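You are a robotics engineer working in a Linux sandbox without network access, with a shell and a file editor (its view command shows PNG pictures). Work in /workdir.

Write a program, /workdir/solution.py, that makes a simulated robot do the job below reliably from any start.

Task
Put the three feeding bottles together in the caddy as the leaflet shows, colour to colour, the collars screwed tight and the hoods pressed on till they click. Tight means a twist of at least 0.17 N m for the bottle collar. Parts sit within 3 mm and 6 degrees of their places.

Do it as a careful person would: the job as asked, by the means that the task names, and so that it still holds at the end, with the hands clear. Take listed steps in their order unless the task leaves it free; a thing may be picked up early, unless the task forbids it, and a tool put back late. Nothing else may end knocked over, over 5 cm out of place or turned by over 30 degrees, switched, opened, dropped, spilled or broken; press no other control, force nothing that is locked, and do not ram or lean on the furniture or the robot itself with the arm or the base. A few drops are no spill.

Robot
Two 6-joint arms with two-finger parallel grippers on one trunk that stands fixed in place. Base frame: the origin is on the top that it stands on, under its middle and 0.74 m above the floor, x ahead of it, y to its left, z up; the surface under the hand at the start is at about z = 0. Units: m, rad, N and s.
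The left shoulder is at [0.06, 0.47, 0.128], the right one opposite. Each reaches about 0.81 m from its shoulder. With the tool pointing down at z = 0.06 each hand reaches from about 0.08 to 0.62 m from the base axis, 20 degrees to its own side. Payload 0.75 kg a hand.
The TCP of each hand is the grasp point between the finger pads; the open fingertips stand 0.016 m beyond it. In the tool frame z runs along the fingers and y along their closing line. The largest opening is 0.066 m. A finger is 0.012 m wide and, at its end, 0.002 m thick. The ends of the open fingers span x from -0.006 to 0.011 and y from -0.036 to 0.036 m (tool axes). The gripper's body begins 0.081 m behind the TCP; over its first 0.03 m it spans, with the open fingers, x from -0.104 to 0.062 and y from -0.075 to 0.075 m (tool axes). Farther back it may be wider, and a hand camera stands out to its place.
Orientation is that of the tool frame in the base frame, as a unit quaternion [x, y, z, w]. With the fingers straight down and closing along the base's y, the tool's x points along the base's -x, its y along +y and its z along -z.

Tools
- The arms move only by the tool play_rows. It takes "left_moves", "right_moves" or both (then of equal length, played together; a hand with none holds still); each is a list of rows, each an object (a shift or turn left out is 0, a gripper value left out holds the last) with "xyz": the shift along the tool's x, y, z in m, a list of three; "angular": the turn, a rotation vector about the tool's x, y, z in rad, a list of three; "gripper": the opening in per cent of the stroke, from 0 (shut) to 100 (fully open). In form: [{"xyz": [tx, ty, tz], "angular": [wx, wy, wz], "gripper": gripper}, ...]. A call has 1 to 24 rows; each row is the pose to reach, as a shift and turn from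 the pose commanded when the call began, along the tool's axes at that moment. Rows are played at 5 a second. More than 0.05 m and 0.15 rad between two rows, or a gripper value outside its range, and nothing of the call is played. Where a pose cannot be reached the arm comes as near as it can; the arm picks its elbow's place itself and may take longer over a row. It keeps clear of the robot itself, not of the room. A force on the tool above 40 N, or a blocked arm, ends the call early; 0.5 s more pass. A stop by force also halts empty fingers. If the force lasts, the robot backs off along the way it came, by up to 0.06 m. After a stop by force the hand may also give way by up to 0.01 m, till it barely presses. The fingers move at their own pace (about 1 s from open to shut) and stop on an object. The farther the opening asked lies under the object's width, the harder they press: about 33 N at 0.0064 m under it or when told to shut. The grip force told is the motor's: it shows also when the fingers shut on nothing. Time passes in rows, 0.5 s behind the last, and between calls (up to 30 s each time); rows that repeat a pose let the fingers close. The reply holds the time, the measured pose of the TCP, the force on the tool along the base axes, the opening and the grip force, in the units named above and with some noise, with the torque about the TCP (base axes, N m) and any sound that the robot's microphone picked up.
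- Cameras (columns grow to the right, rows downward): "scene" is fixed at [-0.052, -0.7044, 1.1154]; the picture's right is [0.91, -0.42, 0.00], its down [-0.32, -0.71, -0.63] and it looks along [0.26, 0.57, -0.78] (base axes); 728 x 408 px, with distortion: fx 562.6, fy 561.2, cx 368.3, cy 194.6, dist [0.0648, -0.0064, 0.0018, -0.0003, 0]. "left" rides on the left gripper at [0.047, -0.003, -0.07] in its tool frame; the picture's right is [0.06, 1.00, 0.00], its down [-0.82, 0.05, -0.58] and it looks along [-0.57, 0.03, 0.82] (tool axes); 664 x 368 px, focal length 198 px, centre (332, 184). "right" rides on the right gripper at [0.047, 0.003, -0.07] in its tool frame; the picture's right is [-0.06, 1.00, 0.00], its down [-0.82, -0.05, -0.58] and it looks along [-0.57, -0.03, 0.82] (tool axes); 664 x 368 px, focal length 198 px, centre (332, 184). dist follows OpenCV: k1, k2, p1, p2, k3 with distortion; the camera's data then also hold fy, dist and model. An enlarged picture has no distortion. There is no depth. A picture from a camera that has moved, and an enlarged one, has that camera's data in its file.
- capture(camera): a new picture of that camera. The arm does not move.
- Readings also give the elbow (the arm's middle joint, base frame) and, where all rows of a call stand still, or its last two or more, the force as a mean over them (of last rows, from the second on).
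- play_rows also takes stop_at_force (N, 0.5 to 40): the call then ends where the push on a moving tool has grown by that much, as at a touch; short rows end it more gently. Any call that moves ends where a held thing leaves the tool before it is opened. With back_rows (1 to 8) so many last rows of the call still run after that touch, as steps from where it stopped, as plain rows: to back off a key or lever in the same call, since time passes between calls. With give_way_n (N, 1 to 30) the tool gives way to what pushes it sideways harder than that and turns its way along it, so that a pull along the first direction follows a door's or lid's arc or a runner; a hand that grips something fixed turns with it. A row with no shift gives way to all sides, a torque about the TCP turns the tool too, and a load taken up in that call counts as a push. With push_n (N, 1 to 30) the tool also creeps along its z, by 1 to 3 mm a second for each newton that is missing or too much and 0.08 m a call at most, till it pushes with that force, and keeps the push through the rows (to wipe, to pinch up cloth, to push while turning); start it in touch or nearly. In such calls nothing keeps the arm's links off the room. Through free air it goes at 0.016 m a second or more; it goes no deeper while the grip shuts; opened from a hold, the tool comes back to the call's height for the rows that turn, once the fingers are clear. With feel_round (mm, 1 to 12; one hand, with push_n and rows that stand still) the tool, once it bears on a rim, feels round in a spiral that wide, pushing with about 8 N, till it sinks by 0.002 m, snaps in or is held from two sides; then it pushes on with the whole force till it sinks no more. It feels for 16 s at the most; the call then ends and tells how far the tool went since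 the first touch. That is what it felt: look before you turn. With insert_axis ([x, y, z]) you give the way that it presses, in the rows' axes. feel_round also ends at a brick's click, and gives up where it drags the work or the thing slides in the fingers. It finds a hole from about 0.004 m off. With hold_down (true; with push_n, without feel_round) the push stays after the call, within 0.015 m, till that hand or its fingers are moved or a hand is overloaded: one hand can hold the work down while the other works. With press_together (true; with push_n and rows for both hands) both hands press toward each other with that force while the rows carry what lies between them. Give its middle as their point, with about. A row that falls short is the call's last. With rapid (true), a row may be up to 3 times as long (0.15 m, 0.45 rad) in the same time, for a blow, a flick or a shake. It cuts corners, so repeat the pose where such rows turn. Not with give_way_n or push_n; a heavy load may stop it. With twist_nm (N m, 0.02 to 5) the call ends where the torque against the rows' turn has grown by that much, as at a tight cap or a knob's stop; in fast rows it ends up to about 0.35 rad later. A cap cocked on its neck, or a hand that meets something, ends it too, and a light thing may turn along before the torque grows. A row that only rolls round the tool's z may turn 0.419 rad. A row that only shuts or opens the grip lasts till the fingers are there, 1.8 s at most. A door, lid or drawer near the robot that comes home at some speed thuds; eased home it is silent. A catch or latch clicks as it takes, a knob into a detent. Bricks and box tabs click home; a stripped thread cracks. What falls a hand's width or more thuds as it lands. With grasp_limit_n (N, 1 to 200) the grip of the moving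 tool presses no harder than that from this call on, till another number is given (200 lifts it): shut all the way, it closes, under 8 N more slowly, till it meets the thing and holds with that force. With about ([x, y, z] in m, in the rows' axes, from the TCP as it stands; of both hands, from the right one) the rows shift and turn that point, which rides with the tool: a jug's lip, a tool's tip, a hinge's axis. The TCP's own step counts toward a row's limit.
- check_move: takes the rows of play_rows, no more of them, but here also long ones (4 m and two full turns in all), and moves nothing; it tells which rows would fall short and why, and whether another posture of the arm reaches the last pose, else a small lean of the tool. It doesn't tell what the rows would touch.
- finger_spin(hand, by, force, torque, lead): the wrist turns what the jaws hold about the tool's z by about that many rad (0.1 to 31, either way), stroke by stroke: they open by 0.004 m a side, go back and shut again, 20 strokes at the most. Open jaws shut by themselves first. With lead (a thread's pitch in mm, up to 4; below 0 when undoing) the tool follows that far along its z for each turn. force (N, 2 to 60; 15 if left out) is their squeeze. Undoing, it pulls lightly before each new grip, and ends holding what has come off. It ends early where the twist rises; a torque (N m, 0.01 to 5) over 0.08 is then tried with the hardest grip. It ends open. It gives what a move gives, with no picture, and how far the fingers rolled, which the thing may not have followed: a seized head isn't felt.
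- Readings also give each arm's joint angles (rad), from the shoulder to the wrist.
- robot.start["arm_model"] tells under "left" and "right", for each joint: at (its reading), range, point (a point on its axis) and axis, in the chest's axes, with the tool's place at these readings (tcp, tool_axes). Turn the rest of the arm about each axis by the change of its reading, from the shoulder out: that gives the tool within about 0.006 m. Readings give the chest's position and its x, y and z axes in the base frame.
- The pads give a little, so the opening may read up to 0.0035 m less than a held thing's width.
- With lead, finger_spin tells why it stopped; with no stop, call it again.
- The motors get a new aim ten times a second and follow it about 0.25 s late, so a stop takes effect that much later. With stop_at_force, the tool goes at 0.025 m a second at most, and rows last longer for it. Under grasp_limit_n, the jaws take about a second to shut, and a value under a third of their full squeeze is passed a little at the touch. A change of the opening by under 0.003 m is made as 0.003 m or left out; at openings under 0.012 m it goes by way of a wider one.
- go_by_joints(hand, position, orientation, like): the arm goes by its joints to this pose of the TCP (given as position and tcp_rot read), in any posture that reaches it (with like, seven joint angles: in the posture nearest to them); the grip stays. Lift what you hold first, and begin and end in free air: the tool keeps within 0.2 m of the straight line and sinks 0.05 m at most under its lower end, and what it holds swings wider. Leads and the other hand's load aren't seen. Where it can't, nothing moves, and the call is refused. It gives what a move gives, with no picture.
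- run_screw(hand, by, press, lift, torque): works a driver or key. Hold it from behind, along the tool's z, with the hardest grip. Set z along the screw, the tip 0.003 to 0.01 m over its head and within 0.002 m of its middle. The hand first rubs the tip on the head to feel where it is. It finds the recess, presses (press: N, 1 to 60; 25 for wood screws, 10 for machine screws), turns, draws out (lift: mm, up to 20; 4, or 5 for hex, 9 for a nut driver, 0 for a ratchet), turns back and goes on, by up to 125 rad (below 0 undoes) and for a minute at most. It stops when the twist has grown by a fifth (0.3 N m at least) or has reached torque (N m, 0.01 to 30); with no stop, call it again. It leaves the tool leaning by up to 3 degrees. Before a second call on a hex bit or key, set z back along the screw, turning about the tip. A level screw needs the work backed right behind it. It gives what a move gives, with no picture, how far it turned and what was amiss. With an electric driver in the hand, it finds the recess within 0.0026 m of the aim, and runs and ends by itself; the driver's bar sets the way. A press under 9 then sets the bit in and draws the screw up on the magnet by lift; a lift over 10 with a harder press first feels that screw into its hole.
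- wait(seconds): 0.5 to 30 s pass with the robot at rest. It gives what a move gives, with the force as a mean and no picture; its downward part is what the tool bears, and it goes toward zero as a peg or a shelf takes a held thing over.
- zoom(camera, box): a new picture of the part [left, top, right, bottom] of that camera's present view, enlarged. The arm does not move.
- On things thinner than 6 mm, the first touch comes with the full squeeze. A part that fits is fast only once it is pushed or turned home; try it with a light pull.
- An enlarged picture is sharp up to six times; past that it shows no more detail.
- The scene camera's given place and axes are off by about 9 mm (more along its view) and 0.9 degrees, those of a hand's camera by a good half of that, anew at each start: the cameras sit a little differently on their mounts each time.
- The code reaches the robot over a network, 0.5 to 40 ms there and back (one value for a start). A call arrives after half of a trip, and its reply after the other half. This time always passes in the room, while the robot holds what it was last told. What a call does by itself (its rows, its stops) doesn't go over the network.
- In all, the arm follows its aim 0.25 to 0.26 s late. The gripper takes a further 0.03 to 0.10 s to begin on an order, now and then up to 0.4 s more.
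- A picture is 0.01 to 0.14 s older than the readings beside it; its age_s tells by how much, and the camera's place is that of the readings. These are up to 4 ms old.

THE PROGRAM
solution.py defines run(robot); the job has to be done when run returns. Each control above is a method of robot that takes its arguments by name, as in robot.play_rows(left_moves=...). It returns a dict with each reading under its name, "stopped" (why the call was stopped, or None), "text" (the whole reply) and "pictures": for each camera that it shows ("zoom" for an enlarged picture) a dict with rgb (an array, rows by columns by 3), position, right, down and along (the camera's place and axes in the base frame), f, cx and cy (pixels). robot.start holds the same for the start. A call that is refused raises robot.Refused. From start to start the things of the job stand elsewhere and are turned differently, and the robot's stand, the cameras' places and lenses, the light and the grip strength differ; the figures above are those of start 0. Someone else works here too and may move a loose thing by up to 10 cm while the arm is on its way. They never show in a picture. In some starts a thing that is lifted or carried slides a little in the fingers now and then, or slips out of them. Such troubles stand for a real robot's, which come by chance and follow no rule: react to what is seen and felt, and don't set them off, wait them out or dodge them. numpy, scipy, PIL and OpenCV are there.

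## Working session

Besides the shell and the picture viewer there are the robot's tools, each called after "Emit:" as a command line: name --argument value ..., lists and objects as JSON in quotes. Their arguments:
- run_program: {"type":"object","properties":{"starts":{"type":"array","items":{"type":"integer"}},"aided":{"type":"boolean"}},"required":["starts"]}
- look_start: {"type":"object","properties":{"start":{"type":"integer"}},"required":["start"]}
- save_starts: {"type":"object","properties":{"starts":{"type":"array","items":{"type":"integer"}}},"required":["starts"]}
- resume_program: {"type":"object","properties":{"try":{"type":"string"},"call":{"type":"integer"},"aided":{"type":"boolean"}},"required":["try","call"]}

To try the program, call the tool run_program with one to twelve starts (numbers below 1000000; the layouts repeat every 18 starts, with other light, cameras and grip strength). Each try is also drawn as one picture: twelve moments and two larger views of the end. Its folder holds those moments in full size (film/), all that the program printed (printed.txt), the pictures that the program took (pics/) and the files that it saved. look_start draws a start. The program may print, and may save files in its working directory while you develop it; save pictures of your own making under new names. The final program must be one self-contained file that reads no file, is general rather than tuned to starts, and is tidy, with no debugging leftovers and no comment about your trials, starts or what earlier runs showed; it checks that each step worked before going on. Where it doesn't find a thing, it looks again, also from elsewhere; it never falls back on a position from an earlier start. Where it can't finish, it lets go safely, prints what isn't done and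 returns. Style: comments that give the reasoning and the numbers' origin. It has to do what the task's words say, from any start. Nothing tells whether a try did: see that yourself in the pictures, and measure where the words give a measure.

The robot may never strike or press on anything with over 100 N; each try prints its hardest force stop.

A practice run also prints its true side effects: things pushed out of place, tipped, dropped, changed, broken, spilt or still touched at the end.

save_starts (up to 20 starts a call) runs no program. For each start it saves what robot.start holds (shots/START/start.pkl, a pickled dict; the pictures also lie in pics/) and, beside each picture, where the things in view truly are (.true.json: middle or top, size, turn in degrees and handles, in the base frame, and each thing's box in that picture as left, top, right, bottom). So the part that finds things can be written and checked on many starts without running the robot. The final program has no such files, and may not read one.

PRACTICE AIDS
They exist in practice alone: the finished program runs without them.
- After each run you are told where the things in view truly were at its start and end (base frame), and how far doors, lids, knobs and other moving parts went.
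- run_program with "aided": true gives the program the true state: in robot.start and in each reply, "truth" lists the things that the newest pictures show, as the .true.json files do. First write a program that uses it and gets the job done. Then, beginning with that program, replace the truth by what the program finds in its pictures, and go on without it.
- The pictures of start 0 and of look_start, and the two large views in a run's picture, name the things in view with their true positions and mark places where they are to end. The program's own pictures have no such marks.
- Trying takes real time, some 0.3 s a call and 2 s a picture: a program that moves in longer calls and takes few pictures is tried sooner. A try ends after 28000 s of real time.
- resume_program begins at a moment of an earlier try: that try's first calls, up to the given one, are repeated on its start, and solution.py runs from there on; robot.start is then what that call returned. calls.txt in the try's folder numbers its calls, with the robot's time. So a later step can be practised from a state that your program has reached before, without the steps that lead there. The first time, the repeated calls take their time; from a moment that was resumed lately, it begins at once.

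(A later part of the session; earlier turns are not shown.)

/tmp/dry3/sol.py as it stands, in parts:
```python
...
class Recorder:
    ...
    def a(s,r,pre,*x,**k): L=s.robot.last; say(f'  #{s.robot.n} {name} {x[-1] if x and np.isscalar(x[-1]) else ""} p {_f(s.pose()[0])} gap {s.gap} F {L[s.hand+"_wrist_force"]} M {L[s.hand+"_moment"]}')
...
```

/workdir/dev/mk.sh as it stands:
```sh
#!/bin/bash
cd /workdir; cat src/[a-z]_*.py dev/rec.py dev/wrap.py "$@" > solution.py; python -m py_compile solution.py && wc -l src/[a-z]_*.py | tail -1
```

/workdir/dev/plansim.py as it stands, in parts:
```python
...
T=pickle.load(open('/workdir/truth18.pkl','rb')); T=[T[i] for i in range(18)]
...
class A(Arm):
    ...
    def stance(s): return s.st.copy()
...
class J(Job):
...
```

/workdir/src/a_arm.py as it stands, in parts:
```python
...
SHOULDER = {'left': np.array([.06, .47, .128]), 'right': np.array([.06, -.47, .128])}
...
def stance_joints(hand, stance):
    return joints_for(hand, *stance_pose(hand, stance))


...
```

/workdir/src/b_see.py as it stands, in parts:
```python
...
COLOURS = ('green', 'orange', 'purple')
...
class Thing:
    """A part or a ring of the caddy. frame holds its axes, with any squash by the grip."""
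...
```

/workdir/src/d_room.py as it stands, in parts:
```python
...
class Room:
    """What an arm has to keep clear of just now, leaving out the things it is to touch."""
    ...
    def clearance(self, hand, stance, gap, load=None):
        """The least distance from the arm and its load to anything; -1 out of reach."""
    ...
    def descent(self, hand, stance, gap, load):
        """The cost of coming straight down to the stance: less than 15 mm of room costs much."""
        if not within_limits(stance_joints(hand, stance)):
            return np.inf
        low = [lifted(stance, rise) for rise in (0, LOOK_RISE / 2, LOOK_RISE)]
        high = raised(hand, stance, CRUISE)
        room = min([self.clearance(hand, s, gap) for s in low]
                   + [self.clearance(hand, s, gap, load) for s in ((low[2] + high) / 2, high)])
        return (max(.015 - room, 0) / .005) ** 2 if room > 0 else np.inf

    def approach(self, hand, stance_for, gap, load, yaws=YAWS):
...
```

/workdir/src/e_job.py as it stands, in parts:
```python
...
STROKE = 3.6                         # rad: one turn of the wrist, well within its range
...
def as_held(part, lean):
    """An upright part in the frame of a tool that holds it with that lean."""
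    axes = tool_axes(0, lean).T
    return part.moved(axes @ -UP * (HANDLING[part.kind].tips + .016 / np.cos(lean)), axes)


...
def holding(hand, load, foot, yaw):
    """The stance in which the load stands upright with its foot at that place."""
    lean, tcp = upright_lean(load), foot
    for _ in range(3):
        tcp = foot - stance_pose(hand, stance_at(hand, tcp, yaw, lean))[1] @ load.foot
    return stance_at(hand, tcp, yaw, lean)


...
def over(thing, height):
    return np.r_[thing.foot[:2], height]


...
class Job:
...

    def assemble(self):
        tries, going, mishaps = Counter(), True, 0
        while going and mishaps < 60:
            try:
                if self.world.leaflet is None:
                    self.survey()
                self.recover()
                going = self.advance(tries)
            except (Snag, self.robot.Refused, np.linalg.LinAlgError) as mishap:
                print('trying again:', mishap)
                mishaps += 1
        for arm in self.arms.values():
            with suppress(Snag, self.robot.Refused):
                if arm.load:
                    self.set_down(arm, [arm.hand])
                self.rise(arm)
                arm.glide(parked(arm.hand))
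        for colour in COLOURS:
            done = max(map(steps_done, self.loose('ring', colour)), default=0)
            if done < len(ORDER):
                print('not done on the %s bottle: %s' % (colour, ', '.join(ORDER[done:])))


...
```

```bash
cd /workdir && cp -r src src_v3 && cat dev/plansim.py && cat dev/rec.py dev/wrap.py dev/sum.sh
```

```text
# Planner-only Monte Carlo on random layouts like the known ones.
exec(open('/workdir/dev/vt.py').read())
import collections,io,contextlib
T=pickle.load(open('/workdir/truth18.pkl','rb')); T=[T[i] for i in range(18)]
POOL={k:np.array([t['centre'][:2] for L in T for t in L if t['name'].split()[-1]==k]) for k in ORDER}
def layout(rng):
    c=[t for t in T[rng.integers(18)] if 'caddy' in t['name']][0]
    leaf=np.array([rng.uniform(.60,.64),rng.uniform(-.03,.17),rng.uniform(-.05,.05),.36])
    while 1:
        a=np.radians(c['yaw']+rng.normal()*6); m=np.r_[np.array(c['centre'][:2])+rng.normal(size=2)*.02,0]; u=np.array([np.cos(a),np.sin(a),0])
        th=[Thing('ring',COLOURS[i+1],m+i*.095*u) for i in(-1,0,1)]
        if all(np.linalg.norm(t.foot)>.115 and min(np.linalg.norm((t.foot-s)[:2]) for s in SHOULDER.values())<.555 for t in th): break
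    for k in ORDER:
        for col in COLOURS:
            while 1:
                t=Thing(k,'blue' if k=='vent' else 'orange' if k=='teat' else col,np.r_[POOL[k][rng.integers(len(POOL[k]))]+rng.normal(size=2)*.035,0])
                loc=(t.foot-m)@about_z(a); r=min(np.linalg.norm((t.foot-s)[:2]) for s in SHOULDER.values())
                if (np.hypot(*np.maximum(np.abs(loc[:2])-[.145,.047],0))-t.radius>.026 and .14<r<(.68 if k=='hood' else .63) and np.linalg.norm(t.foot)>.11 and leaflet_distance(leaf,t.foot[None])[0]>.05
                    and all(np.linalg.norm(t.foot-o.foot)-t.radius-o.radius>.024 for o in th[3:])): break
            th.append(t)
    return th,leaf
class A(Arm):
    def __init__(s,h): s.hand=h; s.load=s.sighting=None; s.shunned=[]; s.st=parked(h); s.gap=.066
    def stance(s): return s.st.copy()
    def pose(s): return stance_pose(s.hand,s.st)
    def note(s,r): s.gap=.05
    def glide(s,*goals,**k):
        for g in goals:
            s.legs(s.st,g,.03)
            if s.watch:
                R=Room(s.J.world); c=R.along(s.hand,[s.st,g],.066,s.load); s.J.worst=min(s.J.worst,(c if c>-1 else 1,s.watch))
            s.st=g.copy()
    def grip(s,*a): pass
class W(World):
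    def __init__(s,arms): s.arms=arms; s.things=[]
    def add(s,t,sp): s.things.append(t)
    def remove(s,t): s.things.remove(t); s.lost.append(t)
class J(Job):
    def __init__(s,seed):
        s.rng=np.random.default_rng(seed); s.arms={h:A(h) for h in HANDS}; s.world=W(s.arms); s.world.things,s.world.leaflet=layout(s.rng); s.world.lost=[]; s.n=collections.Counter(); s.worst=(1,''); s.robot=type('R',(),dict(Refused=KeyError,wait=lambda **k:None)); s.tight=1; s.q2=9
        for a in s.arms.values(): a.J=s; a.watch=None
    def look(s,*a): pass
    def survey(s): s.n['survey']+=1; s.world.things+=s.world.lost; s.world.lost=[]
    def travel(s,arm,goal,gap=None):
        s.park_other(arm); s.rise(arm); arm.watch='travel'; Job.travel(s,arm,goal); arm.watch=None
    def take(s,arm,part,stance):
        s.travel(arm,stance); arm.glide(lifted(stance,LOOK_RISE),stance); s.tight=min(s.tight,Room(s.world,part).along(arm.hand,[stance,lifted(stance,LOOK_RISE)],opening(part)))
        s.world.things.remove(part); l=as_held(part,stance[4]+s.rng.normal()*.012); l.foot+=s.rng.normal(size=3)*[.002,.0007,.001]; arm.load=l; s.n['lean%.2f'%stance[4]]+=1
    def put(s,arm,ring):
        st=s.way_into(arm.hand,arm.load,ring)[1]
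        if st is None: raise Snag('no way to ring with %s'%arm.load.kind)
        s.travel(arm,st); arm.glide(st); s.q2=min(s.q2,stance_joints(arm.hand,lifted(st,.02))[2]); k=arm.load.kind; s.let_go(arm,HANDLING[k].seat,ring); ring.stack[-1].fast=k!='collar'; s.rise(arm)
    def secure(s,ring):
        arm=min(s.arms.values(), key=lambda a: np.linalg.norm(SHOULDER[a.hand] - ring.foot)); part=ring.stack[-1]
        st=holding(arm.hand,as_held(part,0),over(part,.122),STROKE/2); s.travel(arm,st); arm.glide(st); R=Room(s.world,*ring.group())
        s.worst=min(s.worst,(min(c if c>-1 else 1 for y in np.linspace(-1.8,1.8,9) for c in [R.clearance(arm.hand,np.r_[st[:3],y,0],.066)]),'screw')); part.fast=True; s.rise(arm)
    def set_down(s,arm,hands):
        s.rise(arm); st=s.way_down(arm,s.free_spots(hands)); s.travel(arm,st); arm.glide(st); s.let_go(arm,0); s.n['setdown']+=1
if __name__=='__main__':
  tot=collections.Counter()
  for seed in range(int(sys.argv[1]),int(sys.argv[2])):
    j=J(seed); o=io.StringIO()
    with contextlib.redirect_stdout(o): j.assemble()
    msg=collections.Counter(o.getvalue().splitlines()); tot+=j.n; tot['runs']+=1; tot['fail']+=any('not done' in m for m in msg)
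    if msg or j.n['setdown']>4 or j.worst[0]<.003 or j.tight<.002: print(seed,'setdowns',j.n['setdown'],'worst %.3f %s'%j.worst,'tight %.3f'%j.tight,dict(msg),flush=True)
  print(sorted(tot.items()))

# ---- development recorder ----
import pickle, time, traceback
LOGF = open('log.txt', 'w')
def say(*a):
    print(*a, file=LOGF); LOGF.flush()
class Recorder:
    def __init__(s, robot):
        s.r = robot; s.Refused = robot.Refused; s.f = open('log.pkl', 'wb'); s.n = 0; s.truth = {}; s.clock = 0
        s.start = dict(robot.start)
        if 'left_position' not in s.start: s.start.update(robot.wait(seconds=.5))
        pickle.dump(('start', {}, s.start), s.f)
    def __getattr__(s, name):
        if name in ('job', 'known'): raise AttributeError(name)
        def call(**k):
            s.n += 1
            try: r = getattr(s.r, name)(**k)
            except s.Refused as e:
                pickle.dump((name, k, str(e)), s.f); say(f'#{s.n} {name} REFUSED {e}'); raise
            o = dict(r); o['pictures'] = {c: {a: b for a, b in p.items() if a != 'rgb'} for c, p in r.get('pictures', {}).items()}
            pickle.dump((name, k, o), s.f); s.f.flush(); s.last = r; s.clock = r.get('clock', s.clock)
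            s.watch(r)
            if r.get('stopped') or r.get('heard'): say(f'#{s.n} {name} t={s.clock} stopped={r.get("stopped")} heard={r.get("heard")}')
            return r
        return call
    def watch(s, r):
        # aided runs: report things that move by themselves, and slides in the fingers
        J = getattr(s, 'job', None); known = s.__dict__.setdefault('known', {})
        if J is None or not r.get('truth') or 'left_position' not in r: return
        for t in r['truth']:
            c = np.array(t['centre']); kind = t['name'].split()[-1]
            if any(a.load for a in J.arms.values()): continue
            if t['tilt'] > 20 and known.get(('t', kind, tuple(c.round(2)))) is None:
                known['t', kind, tuple(c.round(2))] = 1; say(f'#{s.n} WATCH tipped {kind} {t["centre"]} tilt {t["tilt"]} yaw {t["yaw"]}')

# ---- development wrapper ----
def _f(v,k=1e3,n=1): return '['+' '.join(f'{x*k:.{n}f}' for x in np.ravel(v))+']'
def _true(rob,kind,near):
    best=None
    for t in getattr(rob,'last',{}).get('truth',[]) or []:
        k=t['name'].split()[-1]; cs=[np.array(t['centre'])]
        if k=='caddy':
            a=np.radians(t['yaw']); k='ring'; cs=[cs[0]+i*.095*np.array([np.cos(a),np.sin(a),0]) for i in(-1,0,1)]
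        for c in cs:
            if k==kind:
                p=np.r_[c[:2],t['foot_top_z'][0]]; d=np.linalg.norm(p-near)
                if best is None or d<best[0]: best=(d,p,t)
    return best
def _wrap(cls,name,before=None,after=None):
    f=getattr(cls,name)
    def g(s,*a,**k):
        pre=before(s,*a,**k) if before else None
        try: r=f(s,*a,**k)
        except Snag as e:
            if not getattr(e,'said',0): say(f'#{s.robot.n} SNAG in {name}: {e}'); e.said=1
            raise
        if after: after(s,r,pre,*a,**k)
        return r
    setattr(cls,name,g)
def _head(name):
    def b(s,*a,**k): say(f'#{s.robot.n} t={s.robot.clock} {name.upper()}',*[x.hand if isinstance(x,Arm) else f'{x}{_f(x.foot,1,3)}' if isinstance(x,Thing) else _f(x,1,2) if isinstance(x,np.ndarray) else x for x in a])
    return b
for _n in('take','put','set_down','secure','press','survey')+tuple(n for n in ('stand_up','move_aside','lose') if hasattr(Job,n)): _wrap(Job,_n,_head(_n))
def _look(s,pic,pre,arm,*a,**k):
    o=f'  #{s.robot.n} look z={arm.pose()[0][2]:.3f} seen {len(pic.seen)}/{len(s.world.things)}'
    L=getattr(pic,'load',None)
    if L is not None:
        o+=f' gap {arm.gap:.4f} load {_f(arm.load.foot)} tilt {_f(L.frame[:2,2],57.3)} z={L.foot[2]*1e3:.1f}'
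        t=_true(s.robot,L.kind,L.foot)
        ts=[x for x in s.world.things if x.ring or x.kind=='ring']; b=min(ts,key=lambda x:np.linalg.norm((x.foot-L.foot)*[1,1,.001])) if ts else None
        if b is not None and np.linalg.norm((b.foot-L.foot)[:2])<.02:
            b=(( b.ring or b).stack or [b])[-1]; o+=f' off {_f((L.foot-b.foot)[:2])} {b.kind} {"seen" if b in pic.seen else "unseen"}'
            tb=_true(s.robot,b.kind,b.foot)
            if t and tb: o+=f' TRUE off {_f((t[1]-tb[1])[:2],n=0)}'
        if t: o+=f' TRUE z={t[1][2]*1e3:.0f} tilt {t[2]["tilt"]} err {_f(L.foot-t[1],n=0)}'
    else:
        tcp=arm.pose()[0]
        for x in s.world.things:
            if np.linalg.norm((x.foot-tcp)[:2])<.025:
                t=_true(s.robot,x.kind,x.foot); o+=f' | {x.kind}{"" if x in pic.seen else " UNSEEN"}'+(f' T{_f(t[1],n=0)} y{t[2]["yaw"]:.0f} t{t[2]["tilt"]} e{_f(x.foot-t[1],n=0)}' if t else '')
    say(o+''.join(' FALLEN '+_pose(x) for x in pic.seen if not x.upright))
_wrap(Job,'look',None,_look)
def _inch(s,r,pre,change): say(f'  #{s.robot.n} inch {_f(change[:3])} got {_f(s.reading-pre,n=0)}'+(f' z={s.carried().foot[2]*1e3:.1f}' if s.load else ''))
_wrap(Arm,'inch',lambda s,*a:s.reading.copy(),_inch)
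def _rep(name):
    def a(s,r,pre,*x,**k): L=s.robot.last; say(f'  #{s.robot.n} {name} {x[-1] if x and np.isscalar(x[-1]) else ""} p {_f(s.pose()[0])} gap {s.gap} F {L[s.hand+"_wrist_force"]} M {L[s.hand+"_moment"]}')
    return a
for _n in('grip','lean_on','roll'): _wrap(Arm,_n,None,_rep(_n))
def _lg(s,arm,*a): say(f'  #{s.robot.n} release at {_f(arm.carried().foot)}')
_wrap(Job,'let_go',_lg)
def _ml(s,r,pre,arm): f=arm.sighting[0]; say(f'  #{s.robot.n} MEASURE n={len(arm.sighting[1])} scale {np.linalg.svd(f.frame)[1].round(2)}')
_wrap(Job,'measure_load',None,_ml)
def _pose(t): return f'{t}{_f(t.foot+t.frame[:,2]*t.height/2,1e3,0)} tilt {np.degrees(np.arccos(t.frame[2,2])):.0f} head {np.degrees(np.arctan2(t.frame[1,2],t.frame[0,2])):.0f}'
def _wa(s,r,pre,part): say(f'  #{s.robot.n} way_across {_pose(part)} ->',r[0] and r[0].hand,r[0] and _f(r[1],1,3))
_wrap(Job,'way_across',None,_wa)
def _wd(s,r,pre,arm,spots): say(f'  #{s.robot.n} way_down upright lean {upright_lean(arm.load):.2f} -> {_f(r,1,3)} at {_f(stance_pose(arm.hand,r)[0],n=0)}')
_wrap(Job,'way_down',None,_wd)
def _lv(s,r,pre,arm,ring,**k): p=ring.stack[-1]; say(f'  #{s.robot.n} leave {p} fast={p.fast} aside {_f((p.foot-([ring]+ring.stack)[-2].foot)[:2])} turn {p.turn:.1f}')
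_wrap(Job,'leave',None,_lv); _wrap(Job,'recover'); _wrap(Job,'advance')
_wrap(Job,'__init__',lambda s,robot:setattr(robot,'_j',s),lambda s,r,p,robot:setattr(robot,'job',s))
_run=run
def run(robot):
    rec=Recorder(robot); t0=time.time()
    try: _run(rec)
    except BaseException: say(traceback.format_exc()); raise
    finally: say('END',rec.n,'calls',rec.clock,'s; real',round(time.time()-t0),'cpu',round(time.process_time()))
#!/bin/bash
# usage: sum.sh 019 [max lines]
for d in /workdir/runs/$1_start*; do echo "== ${d##*/} $(tail -1 $d/log.txt) surveys $(grep -c SURVEY $d/log.txt) setdowns $(grep -c SET_DOWN $d/log.txt) snaps $(grep -c heard=snap $d/log.txt)"
grep "SNAG\|WATCH tipped\|REFUSED\|stopped=[^N]\|heard=[^sN]\|REMEASURE\|Traceback" $d/log.txt | cut -c1-200 | awk '!s[substr($0,index($0," "))]++' | head -${2:-8}; done
```

```bash
cd /workdir && python - <<'E'
p='src/d_room.py'; s=open(p).read()
old='''        """The cost of coming straight down to the stance: less than 15 mm of room costs much."""
'''
new='''        """The cost of coming straight down to the stance. Less than 15 mm of room costs much,
        and so does an elbow with no reach to spare for a grip that is a little off."""
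'''
assert old in s; s=s.replace(old,new)
old='''        return (max(.015 - room, 0) / .005) ** 2 if room > 0 else np.inf
'''
new='''        if room <= 0:
            return np.inf
        elbow = stance_joints(hand, low[2])[2]
        return (max(.015 - room, 0) / .005) ** 2 + (max(.62 - elbow, 0) / .05) ** 2
'''
assert old in s; s=s.replace(old,new); open(p,'w').write(s)
E
cat dev/vt.py | head -20; dev/mk.sh
(python dev/plansim.py 0 25 > /tmp/p1.txt 2>&1 &) ; python dev/plansim.py 25 50 > /tmp/p2.txt 2>&1; sleep 20; cat /tmp/p1.txt /tmp/p2.txt
```

```text
# helpers for offline vision tests on snapshots, with the current src
exec(open('dev/util.py').read())
exec(compile(''.join(open(f).read() for f in sorted(glob.glob('/workdir/src/[a-z]_*.py'))),'src','exec'))
def snaps(d): return pickle.load(open(d+'/snap.pkl','rb'))
def pic_of(s):
    shot=dict(s['shot'],rgb=np.ascontiguousarray(cv2.imread(s['file'])[...,::-1])); p=Picture(shot,s['eye'],s['axes']); p.rgb=shot['rgb']; return p
def things_of(s):
    out=[]
    for k,c,f,fr,ring,seen in s['things']:
        t=Thing(k,c,f,fr); t.ring=ring or None; t.was_seen=seen; out.append(t)
    return out
def draw(p,things,others=(),sc=3,box=None,gain=1.25):
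    im=cv2.resize(np.clip(p.rgb[...,::-1]*gain,0,255).astype(np.uint8),None,fx=sc,fy=sc,interpolation=cv2.INTER_CUBIC)
    for t in things:
        _,_,px,ac,_,_=p.trace(t,[o for o in others if o is not t])
        if not len(px): continue
        off,found,black=p.edges(t.colour,px,ac,2)
        for a,n,o,f,b in zip(px,ac,off,found,black):
            cv2.circle(im,tuple(np.rint((a+.5)*sc-.5).astype(int).tolist()),1,(255,255,255) if f else (0,0,255),-1)
            if f: cv2.circle(im,tuple(np.rint((a+n*o+.5)*sc-.5).astype(int).tolist()),1,(0,255,255),-1)
 1695 total
4 setdowns 0 worst -0.016 screw tight 0.014 {}
10 setdowns 0 worst -0.013 screw tight 0.014 {}
17 setdowns 0 worst -0.014 screw tight 0.014 {}
21 setdowns 0 worst -0.031 screw tight 0.017 {}
22 setdowns 0 worst -0.028 screw tight 0.016 {}
[('fail', 0), ('lean0.00', 4), ('lean0.12', 14), ('lean0.25', 307), ('lean0.37', 33), ('lean0.50', 31), ('lean0.60', 14), ('runs', 25), ('setdown', 28)]
25 setdowns 5 worst 0.022 travel tight 0.020 {}
38 setdowns 5 worst 0.022 travel tight 0.018 {'trying again: no way to ring with teat': 1}
[('fail', 0), ('lean0.12', 9), ('lean0.25', 331), ('lean0.37', 40), ('lean0.50', 27), ('lean0.60', 17), ('runs', 25), ('setdown', 49)]
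```

```bash
cd /workdir && cat > /tmp/chk.py <<'E'
import sys
sys.argv=['x']
src=open('/workdir/dev/plansim.py').read().split("if __name__")[0]
exec(src)
def rep(world,arms,tag):
    for ring in [t for t in world.things if t.kind=='ring']:
        arm=min(arms.values(), key=lambda a: np.linalg.norm(SHOULDER[a.hand] - ring.foot))
        part=Thing('collar','green',over(ring,.109))
        st=holding(arm.hand,as_held(part,0),over(part,.122),STROKE/2)
        R=Room(world,*[t for t in world.things])
        cl=[R.clearance(arm.hand,np.r_[st[:3],y,0],.066) for y in np.linspace(-1.8,1.8,9)]
        if min(cl)<.02: print(tag,ring.foot.round(3),'r=%.3f'%np.linalg.norm(ring.foot),arm.hand,np.round(cl,3))
for seed in (4,10,17,21,22):
    j=J(seed); rep(j.world,j.arms,seed)
for i in range(18):
    c=[t for t in T[i] if 'caddy' in t['name']][0]; a=np.radians(c['yaw']); u=np.array([np.cos(a),np.sin(a),0]); m=np.r_[c['centre'][:2],0]
    j=J(0); j.world.things=[Thing('ring',COLOURS[k+1],m+k*.095*u) for k in(-1,0,1)]
    print(i,np.round(c['centre'],3),c['yaw'],[round(float(np.linalg.norm(t.foot)),3) for t in j.world.things])
    rep(j.world,j.arms,'real%d'%i)
E
python /tmp/chk.py
```

```text
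4 [0.135 0.028 0.   ] r=0.138 left [-0.016 -0.013 -0.003  0.01   0.018  0.01   0.021  0.027  0.028]
10 [0.137 0.044 0.   ] r=0.143 left [-0.013 -0.006 -0.006  0.018  0.022  0.017  0.025  0.028  0.036]
17 [0.136 0.027 0.   ] r=0.139 left [-0.014 -0.012 -0.001  0.011  0.019  0.011  0.021  0.028  0.029]
21 [0.119 0.013 0.   ] r=0.119 left [-0.031 -0.031 -0.008 -0.008  0.    -0.008  0.001  0.01   0.009]
22 [ 0.128 -0.002  0.   ] r=0.128 right [ 0.013  0.021  0.009  0.002  0.007  0.002  0.007 -0.028 -0.021]
0 [0.355 0.124 0.017] -91.0 [0.419, 0.376, 0.355]
1 [0.321 0.029 0.017] -98.0 [0.356, 0.322, 0.315]
2 [ 0.244 -0.027  0.017] -82.0 [0.24, 0.245, 0.284]
3 [0.335 0.119 0.017] -92.0 [0.4, 0.356, 0.333]
4 [0.301 0.153 0.017] -92.0 [0.393, 0.338, 0.303]
5 [ 0.215 -0.027  0.017] 172.0 [0.312, 0.217, 0.122]
real5 [ 0.121 -0.014  0.   ] r=0.122 right [ 0.011  0.012  0.003 -0.006  0.003 -0.006 -0.006 -0.028 -0.029]
6 [ 0.329 -0.007  0.017] 90.0 [0.344, 0.329, 0.341]
7 [0.32  0.105 0.017] -94.0 [0.383, 0.337, 0.314]
8 [0.312 0.107 0.017] -92.0 [0.374, 0.33, 0.309]
9 [0.336 0.164 0.017] -103.0 [0.44, 0.374, 0.323]
10 [ 0.333 -0.007  0.017] -82.0 [0.331, 0.333, 0.361]
11 [ 0.348 -0.007  0.017] -88.0 [0.356, 0.348, 0.366]
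12 [0.352 0.119 0.017] -90.0 [0.412, 0.372, 0.353]
13 [0.229 0.026 0.017] 1.0 [0.136, 0.23, 0.325]
real13 [0.134 0.024 0.   ] r=0.136 left [-0.016 -0.015 -0.002  0.009  0.017  0.008  0.018  0.026  0.026]
14 [ 0.226 -0.017  0.017] -107.0 [0.264, 0.227, 0.226]
15 [0.353 0.063 0.017] -96.0 [0.396, 0.359, 0.345]
16 [0.243 0.094 0.017] 142.0 [0.32, 0.261, 0.227]
17 [0.319 0.044 0.017] -89.0 [0.346, 0.322, 0.325]
```

```bash
cd /workdir && python - <<'E'
p='src/a_arm.py'; s=open(p).read()
doc='''"""Puts three feeding bottles together in their caddy, as the leaflet shows.

Each of the leaflet's steps is done for all three colours before the next: the bottle goes
into the ring of its colour, the vent into its neck, the teat onto the vent; then the collar
is screwed tight and the hood pressed on till it clicks.

The parts fit with about a millimetre to spare, while the hands are read millimetres and
degrees off. So the hand cameras do the measuring: they see the held part and the place
where it goes in one picture, and the arm inches till the two are in line. Each step is
checked by sight, by the fingers' opening, by the twist or by the click. After any mishap
the hands are emptied, and the next step is chosen afresh from what is seen.
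"""
'''
open(p,'w').write(doc+s)
p='src/e_job.py'; s=open(p).read()
old='''            except (Snag, self.robot.Refused, np.linalg.LinAlgError) as mishap:
'''
new='''            except (Snag, self.robot.Refused, ValueError) as mishap:     # or a fit broke down
'''
assert old in s; s=s.replace(old,new)
old='''    def assemble(self):
'''
new='''    def assemble(self):
        """Works till all is done or given up, takes the hands clear, and tells what is left."""
'''
assert old in s; s=s.replace(old,new)
open(p,'w').write(s)
E
cat > dev/final.sh <<'E'
#!/bin/bash
cd /workdir; cat src/[a-z]_*.py > solution.py; python -m py_compile solution.py && wc -l solution.py; awk 'length>100{print FILENAME": "FNR" too long"}' solution.py; python -m pyflakes solution.py 2>/dev/null; grep -n -i "trial\|earlier\|debug\|truth\|open(" solution.py; md5sum solution.py
E
chmod +x dev/final.sh; dev/final.sh; python -c "import numpy as np; print(np.__version__, np.linalg.LinAlgError.__mro__)"; head -25 solution.py; python dev/dry.py 3 2>&1 | tail -5; dev/final.sh
```

```text
1708 solution.py
c5d3668a6b5789aa3a354c55ae4cee61  solution.py
2.3.5 (<class 'numpy.linalg.LinAlgError'>, <class 'ValueError'>, <class 'Exception'>, <class 'BaseException'>, <class 'object'>)
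"""Puts three feeding bottles together in their caddy, as the leaflet shows.

Each of the leaflet's steps is done for all three colours before the next: the bottle goes
into the ring of its colour, the vent into its neck, the teat onto the vent; then the collar
is screwed tight and the hood pressed on till it clicks.

The parts fit with about a millimetre to spare, while the hands are read millimetres and
degrees off. So the hand cameras do the measuring: they see the held part and the place
where it goes in one picture, and the arm inches till the two are in line. Each step is
checked by sight, by the fingers' opening, by the twist or by the click. After any mishap
the hands are emptied, and the next step is chosen afresh from what is seen.
"""
from collections import Counter, namedtuple
from contextlib import suppress
from functools import partial
from itertools import product

import cv2
import numpy as np
from scipy.spatial.transform import Rotation

UP = np.array([0., 0., 1.])
HANDS = ('left', 'right')


t 657 calls 350 pics 124 cpu 119
green ring ['green bottle[-1.  1.  5.]', 'teat[ -1.   1. 124.]', 'vent[-1.  1. 97.]', 'green collar[ -4.   6. 105.]', 'green hood[-11.  11. 120.]']
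orange ring ['vent[-1.  1. 97.]', 'orange bottle[-1.  1.  5.]', 'teat[ -1.   1. 124.]', 'orange collar[ -3.   6. 105.]', 'orange hood[ -8.  12. 120.]']
purple ring ['purple bottle[-1.  1.  5.]', 'vent[-1.  1. 97.]', 'teat[ -1.   1. 124.]', 'purple collar[ -1.   6. 105.]', 'purple hood[ -4.   0. 120.]']
1708 solution.py
c5d3668a6b5789aa3a354c55ae4cee61  solution.py
```

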